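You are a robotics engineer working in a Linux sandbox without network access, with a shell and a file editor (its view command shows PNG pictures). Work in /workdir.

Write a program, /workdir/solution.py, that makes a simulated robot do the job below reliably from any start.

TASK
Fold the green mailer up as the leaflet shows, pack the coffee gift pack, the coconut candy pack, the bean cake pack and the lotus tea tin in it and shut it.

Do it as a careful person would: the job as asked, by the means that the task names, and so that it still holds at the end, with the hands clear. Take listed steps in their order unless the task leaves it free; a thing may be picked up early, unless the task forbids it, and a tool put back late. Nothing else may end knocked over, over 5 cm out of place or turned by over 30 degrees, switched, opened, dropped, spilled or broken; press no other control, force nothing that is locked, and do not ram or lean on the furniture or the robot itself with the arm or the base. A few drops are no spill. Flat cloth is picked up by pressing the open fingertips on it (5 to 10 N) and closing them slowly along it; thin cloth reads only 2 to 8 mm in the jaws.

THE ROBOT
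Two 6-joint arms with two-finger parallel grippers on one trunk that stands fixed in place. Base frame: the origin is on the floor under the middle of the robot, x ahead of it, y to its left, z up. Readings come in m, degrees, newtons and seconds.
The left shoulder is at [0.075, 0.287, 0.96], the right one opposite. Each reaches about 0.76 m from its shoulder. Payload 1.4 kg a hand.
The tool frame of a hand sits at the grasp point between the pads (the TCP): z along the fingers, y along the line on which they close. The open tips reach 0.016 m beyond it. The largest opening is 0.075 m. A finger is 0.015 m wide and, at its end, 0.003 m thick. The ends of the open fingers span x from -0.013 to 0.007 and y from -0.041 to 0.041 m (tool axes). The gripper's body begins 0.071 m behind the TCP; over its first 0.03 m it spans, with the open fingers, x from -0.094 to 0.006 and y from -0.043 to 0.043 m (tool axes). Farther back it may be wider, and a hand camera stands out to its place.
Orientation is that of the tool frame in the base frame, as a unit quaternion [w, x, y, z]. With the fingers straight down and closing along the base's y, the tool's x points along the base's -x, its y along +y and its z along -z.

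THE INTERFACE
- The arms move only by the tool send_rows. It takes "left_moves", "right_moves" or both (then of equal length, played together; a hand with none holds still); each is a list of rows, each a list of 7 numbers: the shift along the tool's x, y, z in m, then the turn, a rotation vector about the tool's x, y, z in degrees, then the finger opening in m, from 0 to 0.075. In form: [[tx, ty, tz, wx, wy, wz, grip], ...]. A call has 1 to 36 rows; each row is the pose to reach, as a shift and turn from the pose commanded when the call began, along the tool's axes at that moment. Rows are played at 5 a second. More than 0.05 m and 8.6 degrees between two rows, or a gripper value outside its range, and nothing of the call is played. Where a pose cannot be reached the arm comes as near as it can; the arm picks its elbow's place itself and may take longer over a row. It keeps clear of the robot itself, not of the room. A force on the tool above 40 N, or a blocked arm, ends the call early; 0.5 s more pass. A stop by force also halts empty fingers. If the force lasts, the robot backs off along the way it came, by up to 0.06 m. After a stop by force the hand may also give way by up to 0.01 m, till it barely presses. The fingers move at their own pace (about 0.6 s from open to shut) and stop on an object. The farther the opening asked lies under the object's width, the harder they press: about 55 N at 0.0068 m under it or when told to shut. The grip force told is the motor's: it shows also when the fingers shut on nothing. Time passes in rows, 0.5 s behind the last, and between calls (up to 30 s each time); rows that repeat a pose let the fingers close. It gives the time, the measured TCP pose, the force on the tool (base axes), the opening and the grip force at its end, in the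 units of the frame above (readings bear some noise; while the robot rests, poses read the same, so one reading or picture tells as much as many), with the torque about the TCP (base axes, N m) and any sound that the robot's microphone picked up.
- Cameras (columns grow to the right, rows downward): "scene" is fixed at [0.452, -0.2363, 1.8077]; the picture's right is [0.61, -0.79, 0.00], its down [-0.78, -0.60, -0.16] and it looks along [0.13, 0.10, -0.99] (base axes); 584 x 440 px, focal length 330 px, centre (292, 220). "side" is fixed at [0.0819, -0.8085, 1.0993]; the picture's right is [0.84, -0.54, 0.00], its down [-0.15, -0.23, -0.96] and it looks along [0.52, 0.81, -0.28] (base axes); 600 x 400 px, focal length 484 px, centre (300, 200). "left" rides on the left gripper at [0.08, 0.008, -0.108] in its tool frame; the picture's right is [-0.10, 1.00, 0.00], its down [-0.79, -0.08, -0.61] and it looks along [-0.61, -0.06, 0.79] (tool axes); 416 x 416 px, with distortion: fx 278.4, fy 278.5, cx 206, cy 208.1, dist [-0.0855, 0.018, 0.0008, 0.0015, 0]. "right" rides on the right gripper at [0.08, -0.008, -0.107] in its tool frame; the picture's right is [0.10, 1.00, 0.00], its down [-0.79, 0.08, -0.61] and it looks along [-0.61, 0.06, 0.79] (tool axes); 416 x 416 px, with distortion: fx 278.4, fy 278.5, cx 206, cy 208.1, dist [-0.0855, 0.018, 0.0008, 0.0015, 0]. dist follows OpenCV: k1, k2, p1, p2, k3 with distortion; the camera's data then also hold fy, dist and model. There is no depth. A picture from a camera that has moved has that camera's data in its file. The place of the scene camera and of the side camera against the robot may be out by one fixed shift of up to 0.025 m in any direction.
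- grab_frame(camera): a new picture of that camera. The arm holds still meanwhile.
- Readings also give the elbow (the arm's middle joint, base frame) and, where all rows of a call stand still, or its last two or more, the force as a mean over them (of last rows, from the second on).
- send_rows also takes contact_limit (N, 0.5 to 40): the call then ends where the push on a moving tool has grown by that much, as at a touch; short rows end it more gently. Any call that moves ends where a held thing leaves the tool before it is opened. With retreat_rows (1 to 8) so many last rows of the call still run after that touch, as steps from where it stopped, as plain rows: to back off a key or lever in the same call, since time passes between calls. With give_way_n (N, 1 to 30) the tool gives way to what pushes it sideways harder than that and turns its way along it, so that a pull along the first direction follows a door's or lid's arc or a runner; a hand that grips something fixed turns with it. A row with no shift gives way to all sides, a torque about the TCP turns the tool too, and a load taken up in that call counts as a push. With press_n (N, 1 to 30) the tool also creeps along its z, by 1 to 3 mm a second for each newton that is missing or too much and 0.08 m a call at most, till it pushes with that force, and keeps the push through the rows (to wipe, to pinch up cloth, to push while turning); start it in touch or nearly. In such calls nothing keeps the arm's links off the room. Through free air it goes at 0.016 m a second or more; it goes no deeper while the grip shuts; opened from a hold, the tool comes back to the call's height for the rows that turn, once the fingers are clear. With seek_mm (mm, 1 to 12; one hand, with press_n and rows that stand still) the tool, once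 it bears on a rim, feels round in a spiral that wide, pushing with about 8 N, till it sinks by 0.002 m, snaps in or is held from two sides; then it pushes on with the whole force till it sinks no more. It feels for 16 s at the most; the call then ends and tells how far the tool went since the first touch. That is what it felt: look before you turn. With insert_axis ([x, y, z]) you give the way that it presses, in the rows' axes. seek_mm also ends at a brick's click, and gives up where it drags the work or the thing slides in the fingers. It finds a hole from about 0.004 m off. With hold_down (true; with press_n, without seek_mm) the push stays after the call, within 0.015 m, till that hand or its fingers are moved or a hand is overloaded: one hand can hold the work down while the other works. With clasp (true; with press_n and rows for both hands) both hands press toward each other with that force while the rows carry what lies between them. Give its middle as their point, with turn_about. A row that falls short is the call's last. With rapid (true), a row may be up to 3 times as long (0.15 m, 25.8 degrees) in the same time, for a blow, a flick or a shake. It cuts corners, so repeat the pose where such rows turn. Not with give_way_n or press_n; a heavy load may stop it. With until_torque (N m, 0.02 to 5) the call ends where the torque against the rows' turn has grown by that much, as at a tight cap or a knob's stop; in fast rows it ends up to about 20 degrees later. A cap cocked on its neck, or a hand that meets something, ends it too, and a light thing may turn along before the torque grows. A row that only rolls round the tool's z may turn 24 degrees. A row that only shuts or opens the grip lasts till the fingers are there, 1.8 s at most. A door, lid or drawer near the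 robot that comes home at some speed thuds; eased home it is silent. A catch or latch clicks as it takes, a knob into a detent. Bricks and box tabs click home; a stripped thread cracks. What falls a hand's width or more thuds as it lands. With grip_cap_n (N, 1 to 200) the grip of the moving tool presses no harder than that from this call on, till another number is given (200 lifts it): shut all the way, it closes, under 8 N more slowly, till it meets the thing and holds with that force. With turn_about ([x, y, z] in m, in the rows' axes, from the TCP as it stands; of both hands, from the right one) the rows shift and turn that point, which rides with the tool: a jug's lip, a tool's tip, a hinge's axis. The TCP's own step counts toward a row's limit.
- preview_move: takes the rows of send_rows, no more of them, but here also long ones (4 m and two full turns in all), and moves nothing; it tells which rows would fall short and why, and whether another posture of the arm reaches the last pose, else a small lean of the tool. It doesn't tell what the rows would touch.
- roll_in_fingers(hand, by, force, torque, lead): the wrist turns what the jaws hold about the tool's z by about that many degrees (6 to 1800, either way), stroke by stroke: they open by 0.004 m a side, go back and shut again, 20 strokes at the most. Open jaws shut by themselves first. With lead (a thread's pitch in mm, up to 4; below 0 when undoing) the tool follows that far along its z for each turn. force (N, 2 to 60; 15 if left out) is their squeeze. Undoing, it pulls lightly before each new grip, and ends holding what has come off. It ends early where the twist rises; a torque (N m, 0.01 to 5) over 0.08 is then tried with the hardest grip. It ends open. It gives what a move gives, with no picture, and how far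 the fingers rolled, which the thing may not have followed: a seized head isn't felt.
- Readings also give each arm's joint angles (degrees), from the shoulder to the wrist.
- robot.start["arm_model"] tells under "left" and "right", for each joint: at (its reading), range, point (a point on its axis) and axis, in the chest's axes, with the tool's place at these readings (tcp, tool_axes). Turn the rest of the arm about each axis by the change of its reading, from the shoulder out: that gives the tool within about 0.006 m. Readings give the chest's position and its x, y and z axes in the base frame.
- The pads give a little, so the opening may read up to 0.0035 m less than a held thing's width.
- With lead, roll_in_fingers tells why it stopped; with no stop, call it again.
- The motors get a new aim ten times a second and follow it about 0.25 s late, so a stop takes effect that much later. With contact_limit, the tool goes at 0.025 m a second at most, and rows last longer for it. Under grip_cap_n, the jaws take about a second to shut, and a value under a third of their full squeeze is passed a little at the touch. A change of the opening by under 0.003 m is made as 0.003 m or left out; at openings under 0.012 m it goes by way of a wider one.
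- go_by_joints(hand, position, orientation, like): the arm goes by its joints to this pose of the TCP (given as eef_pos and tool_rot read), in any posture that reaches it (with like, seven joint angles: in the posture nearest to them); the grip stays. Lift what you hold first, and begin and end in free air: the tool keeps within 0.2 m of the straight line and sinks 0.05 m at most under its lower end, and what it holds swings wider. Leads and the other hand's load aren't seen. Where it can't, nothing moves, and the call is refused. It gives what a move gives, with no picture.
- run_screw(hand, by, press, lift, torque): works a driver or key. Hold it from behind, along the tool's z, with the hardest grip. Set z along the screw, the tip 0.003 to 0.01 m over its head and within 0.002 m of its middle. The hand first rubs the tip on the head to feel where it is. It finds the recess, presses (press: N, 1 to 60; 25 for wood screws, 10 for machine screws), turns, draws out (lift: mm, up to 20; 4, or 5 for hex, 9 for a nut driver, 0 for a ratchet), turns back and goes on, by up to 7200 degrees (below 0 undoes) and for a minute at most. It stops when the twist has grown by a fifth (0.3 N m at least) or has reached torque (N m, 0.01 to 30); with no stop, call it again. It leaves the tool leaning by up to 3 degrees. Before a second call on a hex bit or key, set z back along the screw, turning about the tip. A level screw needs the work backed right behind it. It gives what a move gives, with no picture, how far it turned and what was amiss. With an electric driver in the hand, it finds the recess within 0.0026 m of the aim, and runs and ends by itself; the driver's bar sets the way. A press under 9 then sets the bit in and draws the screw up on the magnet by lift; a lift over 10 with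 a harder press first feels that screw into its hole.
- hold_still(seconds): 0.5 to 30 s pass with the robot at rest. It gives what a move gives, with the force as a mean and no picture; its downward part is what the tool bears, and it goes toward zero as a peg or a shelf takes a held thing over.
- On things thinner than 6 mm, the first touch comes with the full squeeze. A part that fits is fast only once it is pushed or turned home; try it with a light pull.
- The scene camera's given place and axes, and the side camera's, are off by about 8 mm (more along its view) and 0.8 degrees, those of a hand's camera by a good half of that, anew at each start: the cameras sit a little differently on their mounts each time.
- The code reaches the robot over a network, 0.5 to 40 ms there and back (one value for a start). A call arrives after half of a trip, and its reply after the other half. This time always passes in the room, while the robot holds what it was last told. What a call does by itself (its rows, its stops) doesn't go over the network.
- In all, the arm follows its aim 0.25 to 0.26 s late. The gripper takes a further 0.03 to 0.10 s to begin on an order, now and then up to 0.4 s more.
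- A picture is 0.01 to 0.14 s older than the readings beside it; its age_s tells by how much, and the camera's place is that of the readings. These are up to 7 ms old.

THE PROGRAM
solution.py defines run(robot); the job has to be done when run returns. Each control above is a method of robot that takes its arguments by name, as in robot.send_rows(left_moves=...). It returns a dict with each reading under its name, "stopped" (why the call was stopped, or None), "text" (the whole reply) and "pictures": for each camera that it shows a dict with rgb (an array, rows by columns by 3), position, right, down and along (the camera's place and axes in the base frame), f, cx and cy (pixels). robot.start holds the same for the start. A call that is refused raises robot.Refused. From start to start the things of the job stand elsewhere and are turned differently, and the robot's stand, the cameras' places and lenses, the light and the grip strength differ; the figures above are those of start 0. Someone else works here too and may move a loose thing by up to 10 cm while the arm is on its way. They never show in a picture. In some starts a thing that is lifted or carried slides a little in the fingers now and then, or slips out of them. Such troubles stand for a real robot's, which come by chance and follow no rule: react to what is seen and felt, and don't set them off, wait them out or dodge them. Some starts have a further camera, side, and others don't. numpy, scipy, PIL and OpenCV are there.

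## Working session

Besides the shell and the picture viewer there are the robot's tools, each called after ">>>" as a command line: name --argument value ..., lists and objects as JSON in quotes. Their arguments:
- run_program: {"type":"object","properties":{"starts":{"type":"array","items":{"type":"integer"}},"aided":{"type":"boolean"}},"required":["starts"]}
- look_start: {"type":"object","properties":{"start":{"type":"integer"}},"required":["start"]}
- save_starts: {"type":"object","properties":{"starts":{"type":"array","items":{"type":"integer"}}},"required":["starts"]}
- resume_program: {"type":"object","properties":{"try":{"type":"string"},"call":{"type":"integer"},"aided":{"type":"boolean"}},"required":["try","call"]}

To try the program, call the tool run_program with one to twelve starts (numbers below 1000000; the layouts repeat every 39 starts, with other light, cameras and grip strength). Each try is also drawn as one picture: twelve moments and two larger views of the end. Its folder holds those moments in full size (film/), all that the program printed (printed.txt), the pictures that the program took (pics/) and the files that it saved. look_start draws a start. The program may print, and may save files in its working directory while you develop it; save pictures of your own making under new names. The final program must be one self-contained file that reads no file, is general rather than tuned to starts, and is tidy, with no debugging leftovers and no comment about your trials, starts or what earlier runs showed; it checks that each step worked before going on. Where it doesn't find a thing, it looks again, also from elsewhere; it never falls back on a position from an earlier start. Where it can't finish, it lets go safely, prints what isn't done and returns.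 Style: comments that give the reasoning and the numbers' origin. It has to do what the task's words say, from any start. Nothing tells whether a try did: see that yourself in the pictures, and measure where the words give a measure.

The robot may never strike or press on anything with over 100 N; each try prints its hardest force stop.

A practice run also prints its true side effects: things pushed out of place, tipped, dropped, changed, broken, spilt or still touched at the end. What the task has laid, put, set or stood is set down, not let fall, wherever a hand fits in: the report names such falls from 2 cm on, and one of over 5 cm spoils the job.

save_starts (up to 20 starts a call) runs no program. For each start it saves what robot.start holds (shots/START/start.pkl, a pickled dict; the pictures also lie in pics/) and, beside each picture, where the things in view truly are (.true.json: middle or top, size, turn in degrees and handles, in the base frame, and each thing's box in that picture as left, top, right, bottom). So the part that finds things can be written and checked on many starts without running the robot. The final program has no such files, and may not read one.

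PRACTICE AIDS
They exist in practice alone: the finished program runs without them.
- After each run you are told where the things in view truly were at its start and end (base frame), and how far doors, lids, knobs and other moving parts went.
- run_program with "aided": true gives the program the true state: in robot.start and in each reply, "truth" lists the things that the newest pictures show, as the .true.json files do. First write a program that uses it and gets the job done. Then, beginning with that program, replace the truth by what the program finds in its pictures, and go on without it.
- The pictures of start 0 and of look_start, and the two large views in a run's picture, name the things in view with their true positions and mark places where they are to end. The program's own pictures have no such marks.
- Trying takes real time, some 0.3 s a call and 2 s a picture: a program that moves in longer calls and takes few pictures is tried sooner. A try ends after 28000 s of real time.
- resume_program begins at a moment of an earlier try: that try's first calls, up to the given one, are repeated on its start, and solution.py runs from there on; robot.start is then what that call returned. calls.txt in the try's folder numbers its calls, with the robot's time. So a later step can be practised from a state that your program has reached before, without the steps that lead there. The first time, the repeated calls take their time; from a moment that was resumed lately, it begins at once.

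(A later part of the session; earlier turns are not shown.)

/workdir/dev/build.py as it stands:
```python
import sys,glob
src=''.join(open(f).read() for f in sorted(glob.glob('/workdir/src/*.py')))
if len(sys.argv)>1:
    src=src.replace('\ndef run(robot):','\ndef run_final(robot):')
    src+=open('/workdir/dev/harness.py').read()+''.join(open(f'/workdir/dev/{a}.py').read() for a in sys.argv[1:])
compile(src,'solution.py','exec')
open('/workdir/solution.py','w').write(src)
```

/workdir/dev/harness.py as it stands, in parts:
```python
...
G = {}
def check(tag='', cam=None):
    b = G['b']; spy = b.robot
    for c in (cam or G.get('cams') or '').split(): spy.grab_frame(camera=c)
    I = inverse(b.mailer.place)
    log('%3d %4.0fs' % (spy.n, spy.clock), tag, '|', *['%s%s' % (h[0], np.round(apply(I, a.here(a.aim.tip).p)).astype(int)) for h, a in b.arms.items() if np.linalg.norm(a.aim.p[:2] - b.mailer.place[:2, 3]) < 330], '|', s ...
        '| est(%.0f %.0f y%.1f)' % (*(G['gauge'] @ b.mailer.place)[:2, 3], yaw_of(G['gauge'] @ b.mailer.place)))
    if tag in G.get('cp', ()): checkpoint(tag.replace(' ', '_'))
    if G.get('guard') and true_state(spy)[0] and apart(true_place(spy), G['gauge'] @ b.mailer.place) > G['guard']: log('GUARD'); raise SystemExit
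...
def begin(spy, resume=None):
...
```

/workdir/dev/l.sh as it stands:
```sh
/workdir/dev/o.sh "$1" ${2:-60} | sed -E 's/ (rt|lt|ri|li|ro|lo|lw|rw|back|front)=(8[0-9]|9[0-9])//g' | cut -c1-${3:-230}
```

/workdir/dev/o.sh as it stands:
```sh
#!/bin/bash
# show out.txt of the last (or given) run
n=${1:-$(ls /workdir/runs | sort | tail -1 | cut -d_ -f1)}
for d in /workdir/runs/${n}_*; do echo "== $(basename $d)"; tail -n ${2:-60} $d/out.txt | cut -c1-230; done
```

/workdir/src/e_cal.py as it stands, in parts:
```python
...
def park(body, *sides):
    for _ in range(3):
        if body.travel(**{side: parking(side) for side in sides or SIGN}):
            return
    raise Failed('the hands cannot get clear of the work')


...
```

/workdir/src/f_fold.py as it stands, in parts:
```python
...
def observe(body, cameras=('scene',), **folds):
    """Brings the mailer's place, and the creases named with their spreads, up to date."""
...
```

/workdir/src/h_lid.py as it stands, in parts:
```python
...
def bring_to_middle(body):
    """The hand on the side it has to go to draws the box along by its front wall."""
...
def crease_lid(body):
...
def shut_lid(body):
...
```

```bash
cd /workdir; cat > dev/x15.py <<'E'
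def experiment(spy):
    b=begin(spy,'/workdir/runs/077_start17/state_packed.pkl')
    G.update({'cams':'scene','show goods':0,'cp':('creased',)})
    park(b);observe(b,lid=4);check('seen')
    bring_to_middle(b);crease_lid(b);check('creased');shut_lid(b);G['show goods']=1;check('end')
E
python3 dev/build.py x15; cat src/a_geo.py src/b_box.py src/c_body.py
```

```text
import math
import re

import cv2
import numpy as np
from scipy.ndimage import map_coordinates
from scipy.optimize import least_squares

# Lengths are in mm and forces in N throughout; only the robot's calls use metres.
TABLE = 720.0
UP = np.array([0.0, 0.0, 1.0])


class Failed(Exception):
    """A step could not be done; the text says what is missing."""


# ---------------------------------------------------------------- geometry

def turn(vector):
    """Rotation matrix of a rotation vector in radians."""
    return cv2.Rodrigues(np.asarray(vector, float))[0]


def turn_vector(R):
    angle = math.acos(min(1.0, max(-1.0, (np.trace(R) - 1) / 2)))
    if angle > 3.0:
        return cv2.Rodrigues(np.ascontiguousarray(R))[0].ravel()
    axis = np.array([R[2, 1] - R[1, 2], R[0, 2] - R[2, 0], R[1, 0] - R[0, 1]])
    return axis * (0.5 if angle < 1e-4 else angle / (2 * math.sin(angle)))


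def sin(degrees):
    return math.sin(math.radians(degrees))


def cos(degrees):
    return math.cos(math.radians(degrees))


def rot_x(degrees):
    c, s = cos(degrees), sin(degrees)
    return np.array([[1, 0, 0], [0, c, -s], [0, s, c]])


def rot_y(degrees):
    c, s = cos(degrees), sin(degrees)
    return np.array([[c, 0, s], [0, 1, 0], [-s, 0, c]])


def rot_z(degrees):
    c, s = cos(degrees), sin(degrees)
    return np.array([[c, -s, 0], [s, c, 0], [0, 0, 1]])


def pose(p=(0, 0, 0), R=np.eye(3)):
    T = np.eye(4)
    T[:3, :3], T[:3, 3] = R, p
    return T


def nudge(six):
    """Pose of a small shift (first three) and turn (last three, radians)."""
    return pose(six[:3], turn(six[3:]))


def inverse(T):
    return pose(-T[:3, :3].T @ T[:3, 3], T[:3, :3].T)


def part_way(a, b, t):
    return pose(a[:3, 3] + t * (b - a)[:3, 3], a[:3, :3] @ turn(t * turn_vector(a[:3, :3].T @ b[:3, :3])))


def apply(T, points):
    return np.asarray(points, float) @ T[:3, :3].T + T[:3, 3]


def on_table(x, y, yaw):
    return pose((x, y, TABLE), rot_z(yaw))


def yaw_of(T):
    return math.degrees(math.atan2(T[1, 0], T[0, 0]))


def unit(v):
    v = np.asarray(v, float)
    return v / (np.linalg.norm(v, axis=-1, keepdims=True) + 1e-12)


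def from_quaternion(q):
    w, x, y, z = unit(q)
    return np.array([[1 - 2 * (y * y + z * z), 2 * (x * y - w * z), 2 * (x * z + w * y)],
                     [2 * (x * y + w * z), 1 - 2 * (x * x + z * z), 2 * (y * z - w * x)],
                     [2 * (x * z - w * y), 2 * (y * z + w * x), 1 - 2 * (x * x + y * y)]])


def to_quaternion(R):
    vector = turn_vector(R)
    half = np.linalg.norm(vector) / 2
    return [math.cos(half), *map(float, math.sin(half) * unit(vector))]


def lean(toward, tilt, yaw):
    """A hand's orientation: turned by yaw about the vertical (0: camera on the near side,
    jaws closing along y), then the fingertips swung by tilt toward the azimuth given."""
    return rot_z(toward) @ rot_y(-tilt) @ rot_z(yaw - toward) @ rot_y(180)


# ---------------------------------------------------------------- the arms
# Both arms are the same chain (figures from robot.start["arm_model"]): a vertical axis, three
# parallel ones, a wrist that swings sideways, and a roll. Angles here are in radians and have
# the same sense for both arms.

SIGN = {'left': 1, 'right': -1}
SHOULDER_Z, SHOULDER_OUT, UPPER_ARM, FOREARM, WRIST = 960.0, 20.0, 264.0, 252.3, 74.0
ELBOW_BEND = math.radians(13.75)
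WRIST_TO_TCP = np.array([44.0, 0.0, 166.0])
LIMITS = np.radians([[-145, 145], [-88, 118], [2, 175], [-88, 88], [-88, 88], [-118, 118]])


def chain(side, q):
    """The tool's pose, and each joint's axis and a point on it."""
    out = np.array([math.cos(q[0]), math.sin(q[0]), 0.0])
    across = np.array([-out[1], out[0], 0.0])
    points = [np.array([60.0, 300.0 * SIGN[side], SHOULDER_Z])]
    pitch = q[1] + q[2] + q[3]
    for length, slope in ((SHOULDER_OUT, math.pi / 2), (UPPER_ARM, q[1]),
                          (FOREARM, q[1] + q[2] - ELBOW_BEND), (WRIST, pitch)):
        points.append(points[-1] + length * (math.sin(slope) * out + math.cos(slope) * UP))
    wrist = rot_z(math.degrees(q[0])) @ rot_y(math.degrees(pitch))
    R = wrist @ rot_x(math.degrees(q[4])) @ rot_z(math.degrees(q[5]))
    axes = np.array([UP, across, across, across, wrist[:, 0], R[:, 2]])
    return pose(points[-1] + R @ WRIST_TO_TCP, R), axes, np.array(points + points[-1:])


def forward(side, q):
    return chain(side, q)[0]


def solve(side, T):
    """Joint angles for a pose, and the room left to the nearest limit in degrees (< 0: none)."""
    R = T[:3, :3]
    x, y, z = T[:3, 3] - R @ WRIST_TO_TCP - (60.0, 300.0 * SIGN[side], SHOULDER_Z)
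    azimuth = math.atan2(y, x)
    local = rot_z(-math.degrees(azimuth)) @ R
    pitch = math.atan2(local[0, 2], local[2, 2]) % (2 * math.pi)
    swing = -math.asin(min(1.0, max(-1.0, local[1, 2])))
    roll = math.atan2(local[1, 0], local[1, 1])
    out = math.hypot(x, y) - SHOULDER_OUT - WRIST * math.sin(pitch)
    high = z - WRIST * math.cos(pitch)
    c = (out * out + high * high - UPPER_ARM ** 2 - FOREARM ** 2) / (2 * UPPER_ARM * FOREARM)
    bend = math.acos(min(1.0, max(-1.0, c)))
    shoulder = math.atan2(out, high) - math.atan2(FOREARM * math.sin(bend),
                                                  UPPER_ARM + FOREARM * math.cos(bend))
    elbow = bend + ELBOW_BEND
    q = np.array([azimuth, shoulder, elbow, pitch - shoulder - elbow, swing, roll])
    room = min((q - LIMITS[:, 0]).min(), (LIMITS[:, 1] - q).min(), 2 * (0.96 - c))
    return q, math.degrees(room)


def torques(side, q, point, force):
    """The joints' torques in N m from the arm's weight, and those that push with this force."""
    T, axes, joints = chain(side, q)
    weight = np.zeros(6)
    for mass, centre, carriers in ((1.2, (joints[1] + joints[2]) / 2, 2), (1.0, (joints[2] + joints[3]) / 2, 3),
                                   (0.45, joints[4], 4), (1.1, apply(T, (-41, 0, -111)), 5)):
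        arms = centre - joints[:carriers]
        weight[:carriers] -= 9.81 * mass * (axes[:carriers, 0] * arms[:, 1] - axes[:carriers, 1] * arms[:, 0])
    return weight / 1000, (axes * np.cross(apply(T, point) - joints, force)).sum(1) / 1000


# ---------------------------------------------------------------- the mailer
# Mailer frame: origin on the table under the middle of the floor, x toward the lid, y to the
# left. The outline and creases were measured on rectified pictures of the flat blank. A crease's
# angle is 0 when flat and 90 in the finished box. The floor's "crease" is its tilt off the table.

CARD = 2.6
WALL_X, EAR_Y, SIDE_Y, LID_X, TUCK_X, WING_Y = 56.5, 100.0, 103.3, 114.1, 224.0, 92.4
TOP_Y, INNER_Y, RIM_Y = 161.3, 168.1, 222.6


def both_halves(half):
    return half + [(x, -y) for x, y in half[::-1] if y]


def make_panels():
    """name: (parent, point on the crease, its axis, outline on the flat blank), parents first."""
    panels = {
        'floor': (None, (WALL_X, 0), (0, 1), both_halves([(-WALL_X, SIDE_Y), (WALL_X, SIDE_Y)])),
        'front': ('floor', (-WALL_X, 0), (0, 1), both_halves([(-LID_X, EAR_Y), (-WALL_X, EAR_Y)])),
        'back': ('floor', (WALL_X, 0), (0, -1), both_halves([(WALL_X, EAR_Y), (LID_X, EAR_Y)])),
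        'lid': ('back', (LID_X, 0), (0, -1), both_halves([(LID_X, WING_Y), (TUCK_X, WING_Y)])),
        'tuck': ('lid', (TUCK_X, 0), (0, -1), both_halves(
            [(TUCK_X, 86.7), (255, 86.7), (265.3, 84), (272.6, 76.7), (275.3, 66.5)]))}
    ear = [(59.5, EAR_Y), (59.5, 148), (62, 150.8), (96.5, 150.8), (109.7, 126), (112, EAR_Y)]
    wing = [(116.5, WING_Y), (117.6, 101.3), (126.6, 114.4), (139.8, 126.3), (160, 140), (200, 140),
            (216.5, WING_Y)]
    for side, s in SIGN.items():
        for name, parent, crease, outline in (
                ('front ear', 'front', EAR_Y, [(-x, y) for x, y in ear]),
                ('back ear', 'back', EAR_Y, ear),
                ('wing', 'lid', WING_Y, wing),
                ('outer', 'floor', SIDE_Y, [(-57.3, SIDE_Y), (-57.3, TOP_Y), (57.3, TOP_Y), (57.3, SIDE_Y)]),
                ('top', side + ' outer', TOP_Y, [(-53.3, TOP_Y), (-53.3, INNER_Y), (53.3, INNER_Y), (53.3, TOP_Y)]),
                ('inner', side + ' top', INNER_Y, [(-53, INNER_Y), (-49.8, RIM_Y), (49.8, RIM_Y), (53, INNER_Y)])):
            panels[f'{side} {name}'] = (parent, (0, s * crease), (s, 0), [(x, s * y) for x, y in outline])
    return panels


PANELS = make_panels()
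PANEL_LOW = np.array([np.min(p[3], 0) for p in PANELS.values()])
PANEL_HIGH = np.array([np.max(p[3], 0) for p in PANELS.values()])


class Mailer:
    """Where the mailer lies and how far each crease is folded, as far as is known."""

    def __init__(self, place, folds=None):
        self.place = place
        self.folds = dict.fromkeys(PANELS, 0.0)
        self.folds.update(folds or {})

    def frames(self):
        """For each panel, the pose that takes a point of the flat blank to where it now is."""
        frames = {}
        for name, fold in self.folds.items():
            parent, point, axis, _ = PANELS[name]
            R = turn(np.array([*axis, 0.0]) * math.radians(fold))
            pivot = np.array([*point, CARD / 2])
            frames[name] = frames.get(parent, self.place) @ pose(pivot - R @ pivot, R)
        return frames


def panel_gaps(frames, points):
    """Distances from points to the rectangles round the panels (frames stacked in PANELS' order)."""
    local = np.einsum('kpi,kij->kpj', points[None] - frames[:, None, :3, 3], frames[:, :3, :3])
    flat = local[..., :2] - np.clip(local[..., :2], PANEL_LOW[:, None], PANEL_HIGH[:, None])
    return np.sqrt((flat ** 2).sum(-1) + (local[..., 2] - CARD / 2) ** 2) - CARD / 2


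# ---------------------------------------------------------------- moving

# Stiffness of the joints in N m / rad, found by pressing on the table. A push is made by
# commanding each joint beyond its place by torque / stiffness.
STIFFNESS = np.array([80.0, 80.0, 80.0, 10.0, 10.0, 10.0])
# An arm counts as blocked when it trails its command by some 100 mm, which limits a push.
MOST_GIVE = 80.0
# Each joint rests this far short of its command (friction; for the first also play in the gear).
LAG = np.radians([0.25, 0.38, 0.27, 0.24, 0.25, 0.22])
PLAY = np.radians([0.13, 0, 0, 0, 0, 0])
# How far the links give under load unseen by the motors, per N m; fitted to hand-camera pictures.
FLEX = np.radians([0.0, 0.05, 0.08, 0.4, 1.0, 0.0])
# The same fit puts the shoulders this far off their nominal place (mm, then radians).
USUAL_SEAT = np.array([3.0, 1.0, -3.0, 0.0, -0.0213, 0.0])
TIP = np.array([0.0, 0.0, 16.0])
OPEN = 75.0
# Balls (x, y, z, radius in the tool frame) that cover the hand; a finger's y counts from its pad.
FINGER_BALLS = np.array([[0, 1, 11, 6], [-3, 2, 0, 8], [-3, 3, -13, 9], [-19, 3, -14, 10], [-7, 7, -32, 13],
                         [-35, 7, -34, 14], [-58, 10, -52, 16], [-10, 10, -52, 16]], float)
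HAND_BALLS = np.array([[x, y, -80, 27] for x in (-16, -44, -72) for y in (-22, 22)]
                      + [[-44, 0, -120, 35], [-44, 0, -166, 35], [88, 0, -122, 20], [50, 0, -125, 14],
                         [15, 0, -125, 14]], float)
# The robot's own deck, seen in the scene camera: it reaches out to here and is this high.
DECK_X, DECK_Z = 170.0, 900.0


def ball_gap(a, b):
    return (np.linalg.norm(a[:, None, :3] - b[None, :, :3], axis=2) - a[:, None, 3] - b[None, :, 3]).min()


class Aim:
    """A wish for one hand: its point `tip` at p, turned to R, pushing with `force`."""

    def __init__(self, p, R, gap, force=(0, 0, 0), tip=TIP):
        self.p, self.R, self.gap = np.array(p, float), R, float(gap)
        self.force, self.tip = np.array(force, float), np.array(tip, float)

    def tool(self):
        return pose(self.p - self.R @ self.tip, self.R)

    def but(self, shift=(0, 0, 0), **changes):
        new = Aim(self.p + shift, self.R, self.gap, self.force, self.tip)
        for name, value in changes.items():
            setattr(new, name, value if name == 'gap' else np.array(value, float))
        return new

    def toward(self, other, t):
        start = apply(self.tool(), other.tip)
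        return Aim(start + t * (other.p - start), self.R @ turn(t * turn_vector(self.R.T @ other.R)),
                   self.gap + t * (other.gap - self.gap), self.force + t * (other.force - self.force), other.tip)


def seat_pose(seat):
    return pose(SHOULDER_Z * UP) @ nudge(seat) @ pose(-SHOULDER_Z * UP)


class Arm:
    """One arm's readings, its last command, and what is known of its errors."""

    def __init__(self, side, reply):
        self.side = side
        self.seat = seat_pose(USUAL_SEAT)
        self.offsets = np.zeros(6)      # true joint angles less the read ones
        self.mount = np.eye(4)          # how the hand's camera sits off its given place
        self.heading = np.zeros(6)      # the way each joint last turned, -1 to 1
        self.note(reply)
        self.gap_command = min(OPEN, self.gap)
        self.aim = Aim((0, 0, 0), np.eye(3), 0)
        self.lose_track()

    def note(self, reply):
        self.read = pose(np.array(reply[self.side + '_eef_pos']) * 1000,
                         from_quaternion(reply[self.side + '_tool_rot']))
        self.q_read = solve(self.side, self.read)[0]
        self.gap = reply[self.side + '_finger_gap'] * 1000

    def lose_track(self):
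        """After a call was cut short, the robot's command is only known to be near the reading."""
        self.command, self.q_motor, self.exact = self.read, self.q_read, False
        self.aim = self.here(self.aim.tip)

    def loaded_joints(self):
        """The read joint angles with the links' give added, but not yet the offsets."""
        weight = torques(self.side, self.q_read, TIP, np.zeros(3))[0]
        return self.q_read + FLEX * (weight - STIFFNESS * (self.q_motor - self.q_read)) - PLAY * self.heading

    def joints(self):
        return self.loaded_joints() + self.offsets

    def tool(self):
        return self.seat @ forward(self.side, self.joints())

    def here(self, tip=TIP):
        T = self.tool()
        return Aim(apply(T, tip), T[:3, :3], self.gap_command, tip=tip)

    def solve(self, aim):
        """True joint angles for an aim, the motors' angles that bring it about, and the room left."""
        q, room = solve(self.side, inverse(self.seat) @ aim.tool())
        weight, push = torques(self.side, q, aim.tip, aim.force)
        give = np.linalg.norm((forward(self.side, q + push / STIFFNESS) - forward(self.side, q))[:3, 3])
        push = push * MOST_GIVE / max(give, MOST_GIVE)
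        motor = q - self.offsets - FLEX * (weight - push) + push / STIFFNESS
        return q, motor, min(room + 3, solve(self.side, forward(self.side, motor))[1])

    def balls(self, q=None, gap=None):
        """Balls that cover the arm from the elbow on."""
        T, axes, joints = chain(self.side, self.joints() if q is None else q)
        finger = FINGER_BALLS + (0, (self.gap if gap is None else gap) / 2, 0, 0)
        hand = np.vstack([finger, finger * (1, -1, 1, 1), HAND_BALLS])
        hand[:, :3] = apply(T, hand[:, :3])
        forearm = [[*(joints[3] + t * (joints[2] - joints[3])), 38] for t in (0, 0.25, 0.5, 0.75, 1)]
        balls = np.vstack([hand, forearm, [*(joints[4] - 55 * axes[4]), 35]])
        balls[:, :3] = apply(self.seat, balls[:, :3])
        return balls

    def track(self, motors, gaps):
        """Rows through these motor angles: split to a row's limits, and ahead by the joints' lag."""
        rows = []
        for motor, gap in zip(motors, gaps):
            start = self.q_motor
            step = inverse(forward(self.side, start)) @ forward(self.side, motor)
            parts = math.ceil(max(np.linalg.norm(step[:3, 3]) / 38, np.linalg.norm(turn_vector(step[:3, :3])) / 0.11,
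                                  1e-6))
            self.heading = np.clip(self.heading + (motor - start) / 0.003, -1, 1)
            rows += [(forward(self.side, start + (motor - start) * (i + 1) / parts + LAG * self.heading), gap)
                     for i in range(parts)]
            self.q_motor = motor
        return rows


class Body:
    """Both arms: turns aims into rows and keeps track of what was commanded."""

    def __init__(self, robot):
        self.robot = robot
        self.arms = {side: Arm(side, robot.start) for side in SIGN}
        self.mailer = None
        self.reply = robot.start
        self.clicks = 0
        self.carrying = False
        self.scene_mount = np.eye(4)
        self.casts = dict.fromkeys(('scene', 'left', 'right'), (0.0, 0.0, 0.0))

    def look(self, camera):
        data = self.robot.grab_frame(camera=camera)['pictures'][camera]
        if camera == 'scene':
            return Picture(data, given_camera(data) @ self.scene_mount, self.casts[camera], (0.5, 0.02))
        arm = self.arms[camera]
        place = arm.tool() @ inverse(arm.read) @ given_camera(data) @ arm.mount
        return Picture(data, place, self.casts[camera], (1.0, 0.25))

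    def other(self, side):
        return self.arms['left' if side == 'right' else 'right']

    def note(self, reply):
        self.reply = reply
        self.clicks += str(reply.get('heard')).count('click')
        for arm in self.arms.values():
            arm.note(reply)

    def play(self, tracks, **options):
        """Plays lists of (pose, gap) commands, one list a hand. False if they were cut short."""
        count = max(map(len, tracks.values()))
        tracks = {side: track + track[-1:] * (count - len(track)) for side, track in tracks.items()}
        restarts = 0
        while any(tracks.values()):
            moves = {}
            for side, track in tracks.items():
                arm = self.arms[side]
                back = inverse(arm.command)
                moves[side + '_moves'] = [
                    [*map(float, (back @ T)[:3, 3] / 1000), *map(float, np.degrees(turn_vector((back @ T)[:3, :3]))),
                     min(max(gap, 0.0), OPEN) / 1000] for T, gap in track[:36]]
                arm.command, arm.gap_command = track[:36][-1]
            self.note(self.robot.send_rows(**moves, **options))
            stop = self.reply['stopped'] or ''
            if 'left the tool' in stop and not self.carrying and restarts < 3:
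                # Card that springs from between the fingers counts as a lost load: go on from that row.
                restarts, row = restarts + 1, int(re.search(r'row (\d+)', stop)[1]) - 1
                for side, arm in self.arms.items():
                    track = tracks.get(side, [(arm.command, arm.gap_command)])
                    goal, gap = track[min(row, len(track) - 1)]
                    arm.command, arm.exact = arm.read, False
                    tracks[side] = [(part_way(arm.read, goal, t), gap) for t in (0.33, 0.67, 1)] + track[row + 1:]
                count = max(map(len, tracks.values()))
                tracks = {side: track + track[-1:] * (count - len(track)) for side, track in tracks.items()}
            elif stop or any('out of reach' in key for key in self.reply):
                for side in tracks:
                    self.arms[side].lose_track()
                return False
            else:
                tracks = {side: track[36:] for side, track in tracks.items()}
        return True

    def move(self, step=20.0, swing=7.0, rest=0, options=None, **ways):
        """Moves the hands in straight lines through their aims, by `step` mm or `swing` degrees a row."""
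        plans = {}
        for side, way in ways.items():
            arm, aims = self.arms[side], []
            for goal in way:
                start = aims[-1] if aims else arm.aim
                count = math.ceil(max(np.linalg.norm(goal.p - apply(start.tool(), goal.tip)) / step,
                                      math.degrees(np.linalg.norm(turn_vector(start.R.T @ goal.R))) / swing,
                                      np.linalg.norm(goal.force - start.force) / 8, 1e-6) - 1e-7)
                aims += [start.toward(goal, (i + 1) / count) for i in range(count)]
            _, motors, rooms = zip(*map(arm.solve, aims))
            if min(rooms) < 0:
                raise Failed(f'the {side} hand cannot reach where it is needed')
            plans[side] = motors, aims
        return self.follow(plans, rest, options or {})

    def follow(self, plans, rest, options):
        tracks = {}
        for side, (motors, aims) in plans.items():
            rows = self.arms[side].track(motors, [aim.gap for aim in aims])
            tracks[side] = rows + rows[-1:] * rest
            self.arms[side].aim = aims[-1]
        return self.play(tracks, **options)

    def clearance(self, side, q, gap, frames, others):
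        """How far an arm at these true joint angles stays from everything it should not touch."""
        mine = self.arms[side].balls(q, gap)
        centres, radii = mine[:, :3], mine[:, 3]
        deck = np.hypot(np.maximum(centres[:, 0] - DECK_X, 0), np.maximum(centres[:, 2] - DECK_Z, 0))
        gaps = [(centres[:, 2] - radii).min() - TABLE - 10, (deck - radii).min(), ball_gap(mine, others) - 15]
        if frames is not None:
            gaps.append((panel_gaps(frames, centres) - radii).min())
        return min(gaps)

    def route(self, side, goal, gap):
        """True joint angles that lead to the goal through free air, by way of random higher
        postures if the direct way is barred. Near both ends only their own clearance is asked."""
        start = self.arms[side].joints()
        frames = self.mailer and np.array(list(self.mailer.frames().values()))
        others = self.other(side).balls()
        ends = [(q, self.clearance(side, q, gap, frames, others)) for q in (start, goal)]

        def free(a, b):
            for t in np.linspace(0, 1, 2 + int(np.abs(b - a).max() / 0.04))[1:]:
                q = a + t * (b - a)
                wanted = min([25.0] + [room - 2 + 25 * np.abs(q - end).max() for end, room in ends])
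                if self.clearance(side, q, gap, frames, others) < wanted:
                    return False
            return True

        if free(start, goal):
            return []
        random = np.random.default_rng(0)
        for attempt in range(400):
            spread = 0.1 + attempt / 400
            stops = []
            for t in ((0.5,), (0.1, 0.9))[attempt % 2]:
                lift = random.uniform(0, spread)
                q = start + (t + random.normal(0, 0.15)) * (goal - start) + random.normal(0, spread / 3, 6)
                stops.append(np.clip(q + lift * np.array([0, -1, 0, 1, 0, 0]), LIMITS[:, 0] + 0.1, LIMITS[:, 1] - 0.1))
            if all(free(a, b) for a, b in zip([start] + stops, stops + [goal])):
                return stops
        raise Failed(f'the {side} hand finds no free way')

    def travel(self, rest=0, **goals):
        """Takes hands through free air to their aims, by the joints."""
        plans = {}
        for side, aim in goals.items():
            arm = self.arms[side]
            q, motor, room = arm.solve(aim)
            if room < 0:
                raise Failed(f'the {side} hand cannot reach where it is needed')
            stops = [arm.q_motor] + [stop + motor - q for stop in self.route(side, q, aim.gap)] + [motor]
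            motors = [a + t * (b - a) for a, b in zip(stops, stops[1:])
                      for t in np.linspace(0, 1, 2 + int(np.abs(b - a).max() / 0.35))[1:]]
            plans[side] = motors, [aim] * len(motors)
        if not self.follow(plans, rest, {}):
            return False
        for side in goals:
            arm = self.arms[side]
            if not arm.exact:   # rows are relative; only this call takes a pose as it is
                self.note(self.robot.go_by_joints(hand=side, position=list(map(float, arm.command[:3, 3] / 1000)),
                                                  orientation=to_quaternion(arm.command[:3, :3])))
                arm.exact = True
        return True
```

>>> resume_program --try "077_start17" --call 322 --aided true

```text
start 17: the program ran to its end; ended at 755 s after 186 calls; force stops 0; side effects: none; picture: runs/078_start17/film.png
truly, at the start (base frame, m): green mailer middle [0.363, -0.196, 0.721], turned -57.0 degrees; coffee gift pack middle [0.345, 0.175, 0.731], turned -81.0 degrees; green mailer inside top [0.366, -0.194, 0.723], turned -57.0 degrees; coconut candy pack middle [0.327, -0.423, 0.729], turned -106.0 degrees; bean cake pack middle [0.475, 0.179, 0.729], turned -120.0 degrees; lotus tea tin middle [0.443, -0.467, 0.73], turned 9.0 degrees; green mailer left inner wall middle [0.255, -0.032, 0.721], turned to 0.0 degrees (shut 90.0, open 0.0); green mailer left wall top middle [0.272, -0.058, 0.721], turned to 0.0 degrees (shut 90.0, open 0.0); green mailer left outer wall middle [0.29, -0.086, 0.721], turned to -0.0 degrees (shut 90.0, open 0.0); green mailer left back ear middle [0.365, -0.046, 0.721], turned to 0.0 degrees (shut 90.0, open 0.0); green mailer right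 front ear middle [0.361, -0.347, 0.721], turned to -0.0 degrees (shut 90.0, open 0.0); green mailer front wall middle [0.292, -0.243, 0.721], turned to 0.0 degrees (shut 90.0, open 0.0); green mailer left front ear middle [0.224, -0.138, 0.721], turned to -0.0 degrees (shut 90.0, open 0.0); green mailer right outer wall middle [0.436, -0.307, 0.721], turned to -0.0 degrees (shut 90.0, open 0.0); green mailer left lid wing middle [0.443, -0.008, 0.721], turned to 0.0 degrees (shut 90.0, open 0.0); green mailer right wall top middle [0.453, -0.334, 0.721], turned to 0.0 degrees (shut 90.0, open 0.0)
truly, at the end (base frame, m): green mailer middle [0.312, -0.003, 0.721], turned -93.0 degrees; coffee gift pack middle [0.328, 0.057, 0.734], turned -10.0 degrees; green mailer inside top [0.316, -0.003, 0.723], turned -93.0 degrees; coconut candy pack middle [0.314, -0.064, 0.732], turned 2.0 degrees; bean cake pack middle [0.285, 0.001, 0.732], turned -94.0 degrees; lotus tea tin middle [0.338, -0.005, 0.733], turned 6.0 degrees; table chilli sauce bottle flip cap middle [0.27, -0.85, 0.907], turned to -0.0 degrees (shut 0.0, open 150.0); table chilli sauce bottle middle [0.27, -0.85, 0.821], turned -160.0 degrees; green mailer left lid wing middle [0.323, 0.09, 0.81], turned to 88.4 degrees (shut 90.0, open 0.0); green mailer right lid wing middle [0.313, -0.095, 0.81], turned to 88.2 degrees (shut 90.0, open 0.0); green mailer left wall top middle [0.318, 0.098, 0.78], turned to 81.2 degrees (shut 90.0, open 0.0); green mailer right wall top middle [0.307, -0.103, 0.78], turned to 80.8 degrees (shut 90.0, open 0.0); green mailer left outer wall middle [0.318, 0.101, 0.751], turned to 89.6 degrees (shut 90.0, open 0.0); green mailer right outer wall middle [0.307, -0.106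, 0.751], turned to 89.6 degrees (shut 90.0, open 0.0); green mailer right inner wall middle [0.307, -0.099, 0.752], turned to 98.4 degrees (shut 90.0, open 0.0)
truly, parts that move: green mailer left inner wall turns from 90 (shut) to 0 (open) degrees: 0 at the start, 0 to 98.2 on the way, 98.1 at the end; green mailer left wall top turns from 90 (shut) to 0 (open) degrees: 0 at the start, 0 to 81.2 on the way, 81.2 at the end; green mailer left outer wall turns from 90 (shut) to 0 (open) degrees: -0 at the start, -0 to 89.6 on the way, 89.6 at the end; green mailer left back ear turns from 90 (shut) to 0 (open) degrees: 0 at the start, 0 to 0 on the way, 0 at the end; green mailer right front ear turns from 90 (shut) to 0 (open) degrees: -0 at the start, -0 to -0 on the way, -0 at the end; green mailer front wall turns from 90 (shut) to 0 (open) degrees: 0 at the start, 0 to 91.3 on the way, 90.5 at the end; green mailer left front ear turns from 90 (shut) to 0 (open) degrees: -0 at the start, -0 to -0 on the way, -0 at the end; green mailer right outer wall turns from 90 (shut) to 0 (open) degrees: -0 at the start, -0 to 89.6 on the way, 89.6 at the end
```

```bash
cd /workdir; dev/l.sh "" 70
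```

```text
== 078_start17
443  664s landed | l[-81  15  92] | tf=58 lid=56 box(383 -13 0 y-6 t0) | est(376 -11 y-4.5)
445  666s handed | l[-68  17 118] | tf=58 lid=46 box(383 -13 0 y-6 t0) | est(376 -11 y-4.5)
448  674s stop | l[-68  16 119] r[70 27  5] | tf=58 lid=45 box(382 -12 0 y-6 t0) | est(376 -11 y-4.5)
450  675s bend 50 65 e[0.2 7.9] f[ 1.8 -2.5] | l[-64  18 107] r[70 27  5] | tf=58 lid=45 box(382 -12 0 y-6 t0) | est(376 -11 y-4.5)
452  676s bend 50 65 e[-1.2  6.1] f[ 1.8 -1.2] | l[-62  18 109] r[70 27  5] | tf=58 lid=44 box(382 -12 0 y-6 t0) | est(376 -11 y-4.5)
454  678s bend 50 65 e[-1.8  3. ] f[ 1.6 -0.1] | l[-61  16 112] r[70 27  5] | tf=57 lid=43 box(382 -12 0 y-6 t0) | est(376 -11 y-4.5)
456  679s bend 53 78 e[-5.4  1.5] f[ 3.5 -0.2] | l[-56  16 100] r[71 27  5] | tf=69 lid=43 box(382 -12 0 y-6 t0) | est(376 -11 y-4.5)
458  680s bend 53 78 e[-5.4  1.5] f[2.6 0. ] | l[-56  14 100] r[71 27  5] | tf=68 lid=43 box(382 -12 0 y-6 t0) | est(376 -11 y-4.5)
460  681s bend 53 78 e[-4.1  1. ] f[1.6 0.3] | l[-57  13 100] r[71 27  5] | tf=67 lid=43 box(382 -12 0 y-6 t0) | est(376 -11 y-4.5)
462  683s bend 54 90 e[-0.5  0.3] f[1.2 0.5] | l[-56  12  93] r[71 27  5] | tf=72 lid=44 box(382 -13 0 y-6 t0) | est(376 -11 y-4.5)
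464  684s bend 54 98 e[-9.7 -8.3] f[1.2 0.5] | l[-41   6  99] r[73 26  5] | tf=88 lid=37 box(380 -15 0 y-5 t0) | est(376 -11 y-4.5)
466  686s bend 54 98 e[ 0.6 -1.3] f[-0.5 -0.9] | l[-52   6  92] r[73 26  5] | tf=79 lid=44 box(380 -16 0 y-6 t0) | est(376 -11 y-4.5)
468  688s bend 54 100 e[-20.7 -18. ] f[-1.6 -0.8] | l[-29  -1 108] r[73 26  5] | tf=100 lid=29 box(372 -19 0 y-5 t0) | est(376 -11 y-4.5)
470  689s bend 54 100 e[-19.4 -18.1] f[-5.1 -3.9] | l[-30  -3 108] r[73 26  5] | tf=100 lid=30 box(372 -19 0 y-5 t0) | est(376 -11 y-4.5)
   !! 471 stopped stopped in row 3 (left hand): the arm was blocked; the commanded pose is now the measured one
472  691s bend 54 100 e[-21.3 -19. ] f[-8.4 -6.9] | l[-28   0 109] r[74 30 11] | tf=104 lid=27 box(368 -19 1 y-5 t0) | est(376 -11 y-4.5)
   !! 473 stopped stopped in row 9 (left hand): the arm was blocked; the commanded pose is now the measured one
474  693s bend 56 104 e[-20.1 -24.6] f[-11.9 -10.1] | l[-28  -1 110] r[76 30 10] | tf=103 lid=28 box(369 -19 1 y-5 t1) | est(376 -11 y-4.5)
   !! 475 stopped stopped in row 11 (left hand): the arm was blocked; the commanded pose is now the measured one
476  697s bend 56 104 e[-17.9 -22.9] f[-15.3 -14.3] | l[-30  -1 108] r[75 30 10] | tf=103 lid=28 box(368 -19 0 y-4 t0) | est(376 -11 y-4.5)
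   !! 477 stopped stopped in row 11 (left hand): the arm was blocked; the commanded pose is now the measured one
478  700s bend 56 104 e[-18.7 -23.2] f[-18.3 -18.2] | l[-29  -2 108] r[75 30 10] | tf=103 lid=28 box(369 -19 0 y-4 t0) | est(376 -11 y-4.5)
   !! 479 stopped stopped in row 12 (left hand): the arm was blocked; the commanded pose is now the measured one
480  703s bend 59 106 e[-19.3 -28.7] f[-21.3 -22. ] | l[-28  -2 108] r[75 30 10] | tf=103 lid=29 box(369 -19 1 y-4 t0) | est(376 -11 y-4.5)
   !! 481 stopped stopped in row 12 (left hand): the arm was blocked; the commanded pose is now the measured one
482  707s bend 59 106 e[-19.9 -27.7] f[-24.6 -26.9] | l[-28  -3 107] r[75 30 10] | tf=103 lid=29 box(371 -20 1 y-4 t0) | est(376 -11 y-4.5)
   !! 483 stopped stopped in row 12 (left hand): the arm was blocked; the commanded pose is now the measured one
484  710s bend 59 106 e[-21.4 -27. ] f[-28.  -31.6] | l[-26  -4 106] r[75 30 10] | tf=103 lid=30 box(373 -21 1 y-4 t0) | est(376 -11 y-4.5)
   !! 485 stopped stopped in row 13 (left hand): the arm was blocked; the commanded pose is now the measured one
486  714s bend 62 106 e[-23.2 -31.5] f[-31.5 -36. ] | l[-25  -4 105] r[75 30 10] | tf=103 lid=30 box(374 -22 1 y-4 t0) | est(376 -11 y-4.5)
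   !! 487 stopped stopped in row 13 (left hand): the arm was blocked; the commanded pose is now the measured one
488  718s bend 62 106 e[-24.7 -31. ] f[-35.4 -41.3] | l[-24  -5 105] r[75 30 10] | tf=103 lid=32 box(375 -22 2 y-3 t1) | est(376 -11 y-4.5)
   !! 489 stopped stopped in row 13 (left hand): the arm was blocked; the commanded pose is now the measured one
490  721s bend 62 106 e[-25.  -30.5] f[-39.6 -46.6] | l[-23  -5 104] r[75 30 11] | tf=103 lid=32 box(375 -23 2 y-3 t2) | est(376 -11 y-4.5)
   !! 491 stopped stopped in row 13 (left hand): the arm was blocked; the commanded pose is now the measured one
   !! 491 left hand out of reach, approa row 12 (row 12: the arm would meet the robot's body; short by 0.011 m and 2.0 degrees)
492  725s bend 66 105 e[-26.5 -37.2] f[-43.8 -51.5] | l[-23  -6 103] r[75 30 11] | tf=103 lid=32 box(376 -24 1 y-3 t1) | est(376 -11 y-4.5)
   !! 493 stopped stopped in row 12 (left hand): the arm was blocked; the commanded pose is now the measured one
   !! 493 left hand out of reach, approa row 11 (row 11: the arm would meet the robot's body; short by 0.008 m and 2.0 degrees)
494  728s bend 66 105 e[-27.5 -36.7] f[-48.3 -57.9] | l[-22  -7 103] r[75 30 11] | tf=104 lid=32 box(377 -25 1 y-2 t1) | est(376 -11 y-4.5)
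   !! 495 stopped stopped in row 12 (left hand): the arm was blocked; the commanded pose is now the measured one
   !! 495 left hand out of reach, approa row 11 (row 11: the arm would meet the robot's body; short by 0.004 m and 1.0 degrees)
496  731s bend 66 105 e[-25.4 -36.8] f[-53.  -64.1] | l[-24  -9 103] r[76 30 11] | tf=104 lid=32 box(375 -26 1 y-2 t1) | est(376 -11 y-4.5)
   !! 497 stopped stopped in row 27 (left hand): the arm was blocked; the commanded pose is now the measured one
498  738s pressed | l[  1 -14 118] r[76 30 11] | tf=82 lid=50 box(382 -32 0 y-2 t0) | est(376 -11 y-4.5)
   !! 501 stopped stopped in row 1 (left hand): the held thing left the tool; the commanded pose is now the measured one
503  746s off | l[-52   9 143] r[76 25 40] | tf=59 lid=31 box(312 -2 0 y-3 t0) | est(376 -11 y-4.5)
lid fits [(3, 48, 485, 190), (49, 54, 447, 1), (49, 53, 441, 2), (50, 53, 438, 1), (51, 54, 440, 1), (92, 88, 387, 166)]
508  754s lid seen | | box(312 -3 0 y-3 t0) | est(308 -2 y-2.3)
                       ~~~~~~~~^^^
  File "solution.py", line 1653, in shut_lid
    bring_to_middle(body)
    ~~~~~~~~~~~~~~~^^^^^^
  File "solution.py", line 1485, in bring_to_middle
    hold_wall(half, 0)
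    ~~~~~~~~~^^^^^^^^^
  File "solution.py", line 1106, in hold_wall
    half.travel(hold=wall_grip(half, 50, z=85))
    ~~~~~~~~~~~^^^^^^^^^^^^^^^^^^^^^^^^^^^^^^^^
  File "solution.py", line 870, in travel
    if aim and not self.body.travel(**{arm.side: aim}):
                   ~~~~~~~~~~~~~~~~^^^^^^^^^^^^^^^^^^^
  File "solution.py", line 511, in travel
    stops = [arm.q_motor] + [stop + motor - q for stop in self.route(side, q, aim.gap)] + [motor]
                                                          ~~~~~~~~~~^^^^^^^^^^^^^^^^^^
  File "solution.py", line 501, in route
    raise Failed(f'the {side} hand finds no free way')
<run_path>.Failed: the right hand finds no free way

end: calls 508 pics 75 clock 754.1 real 419
```

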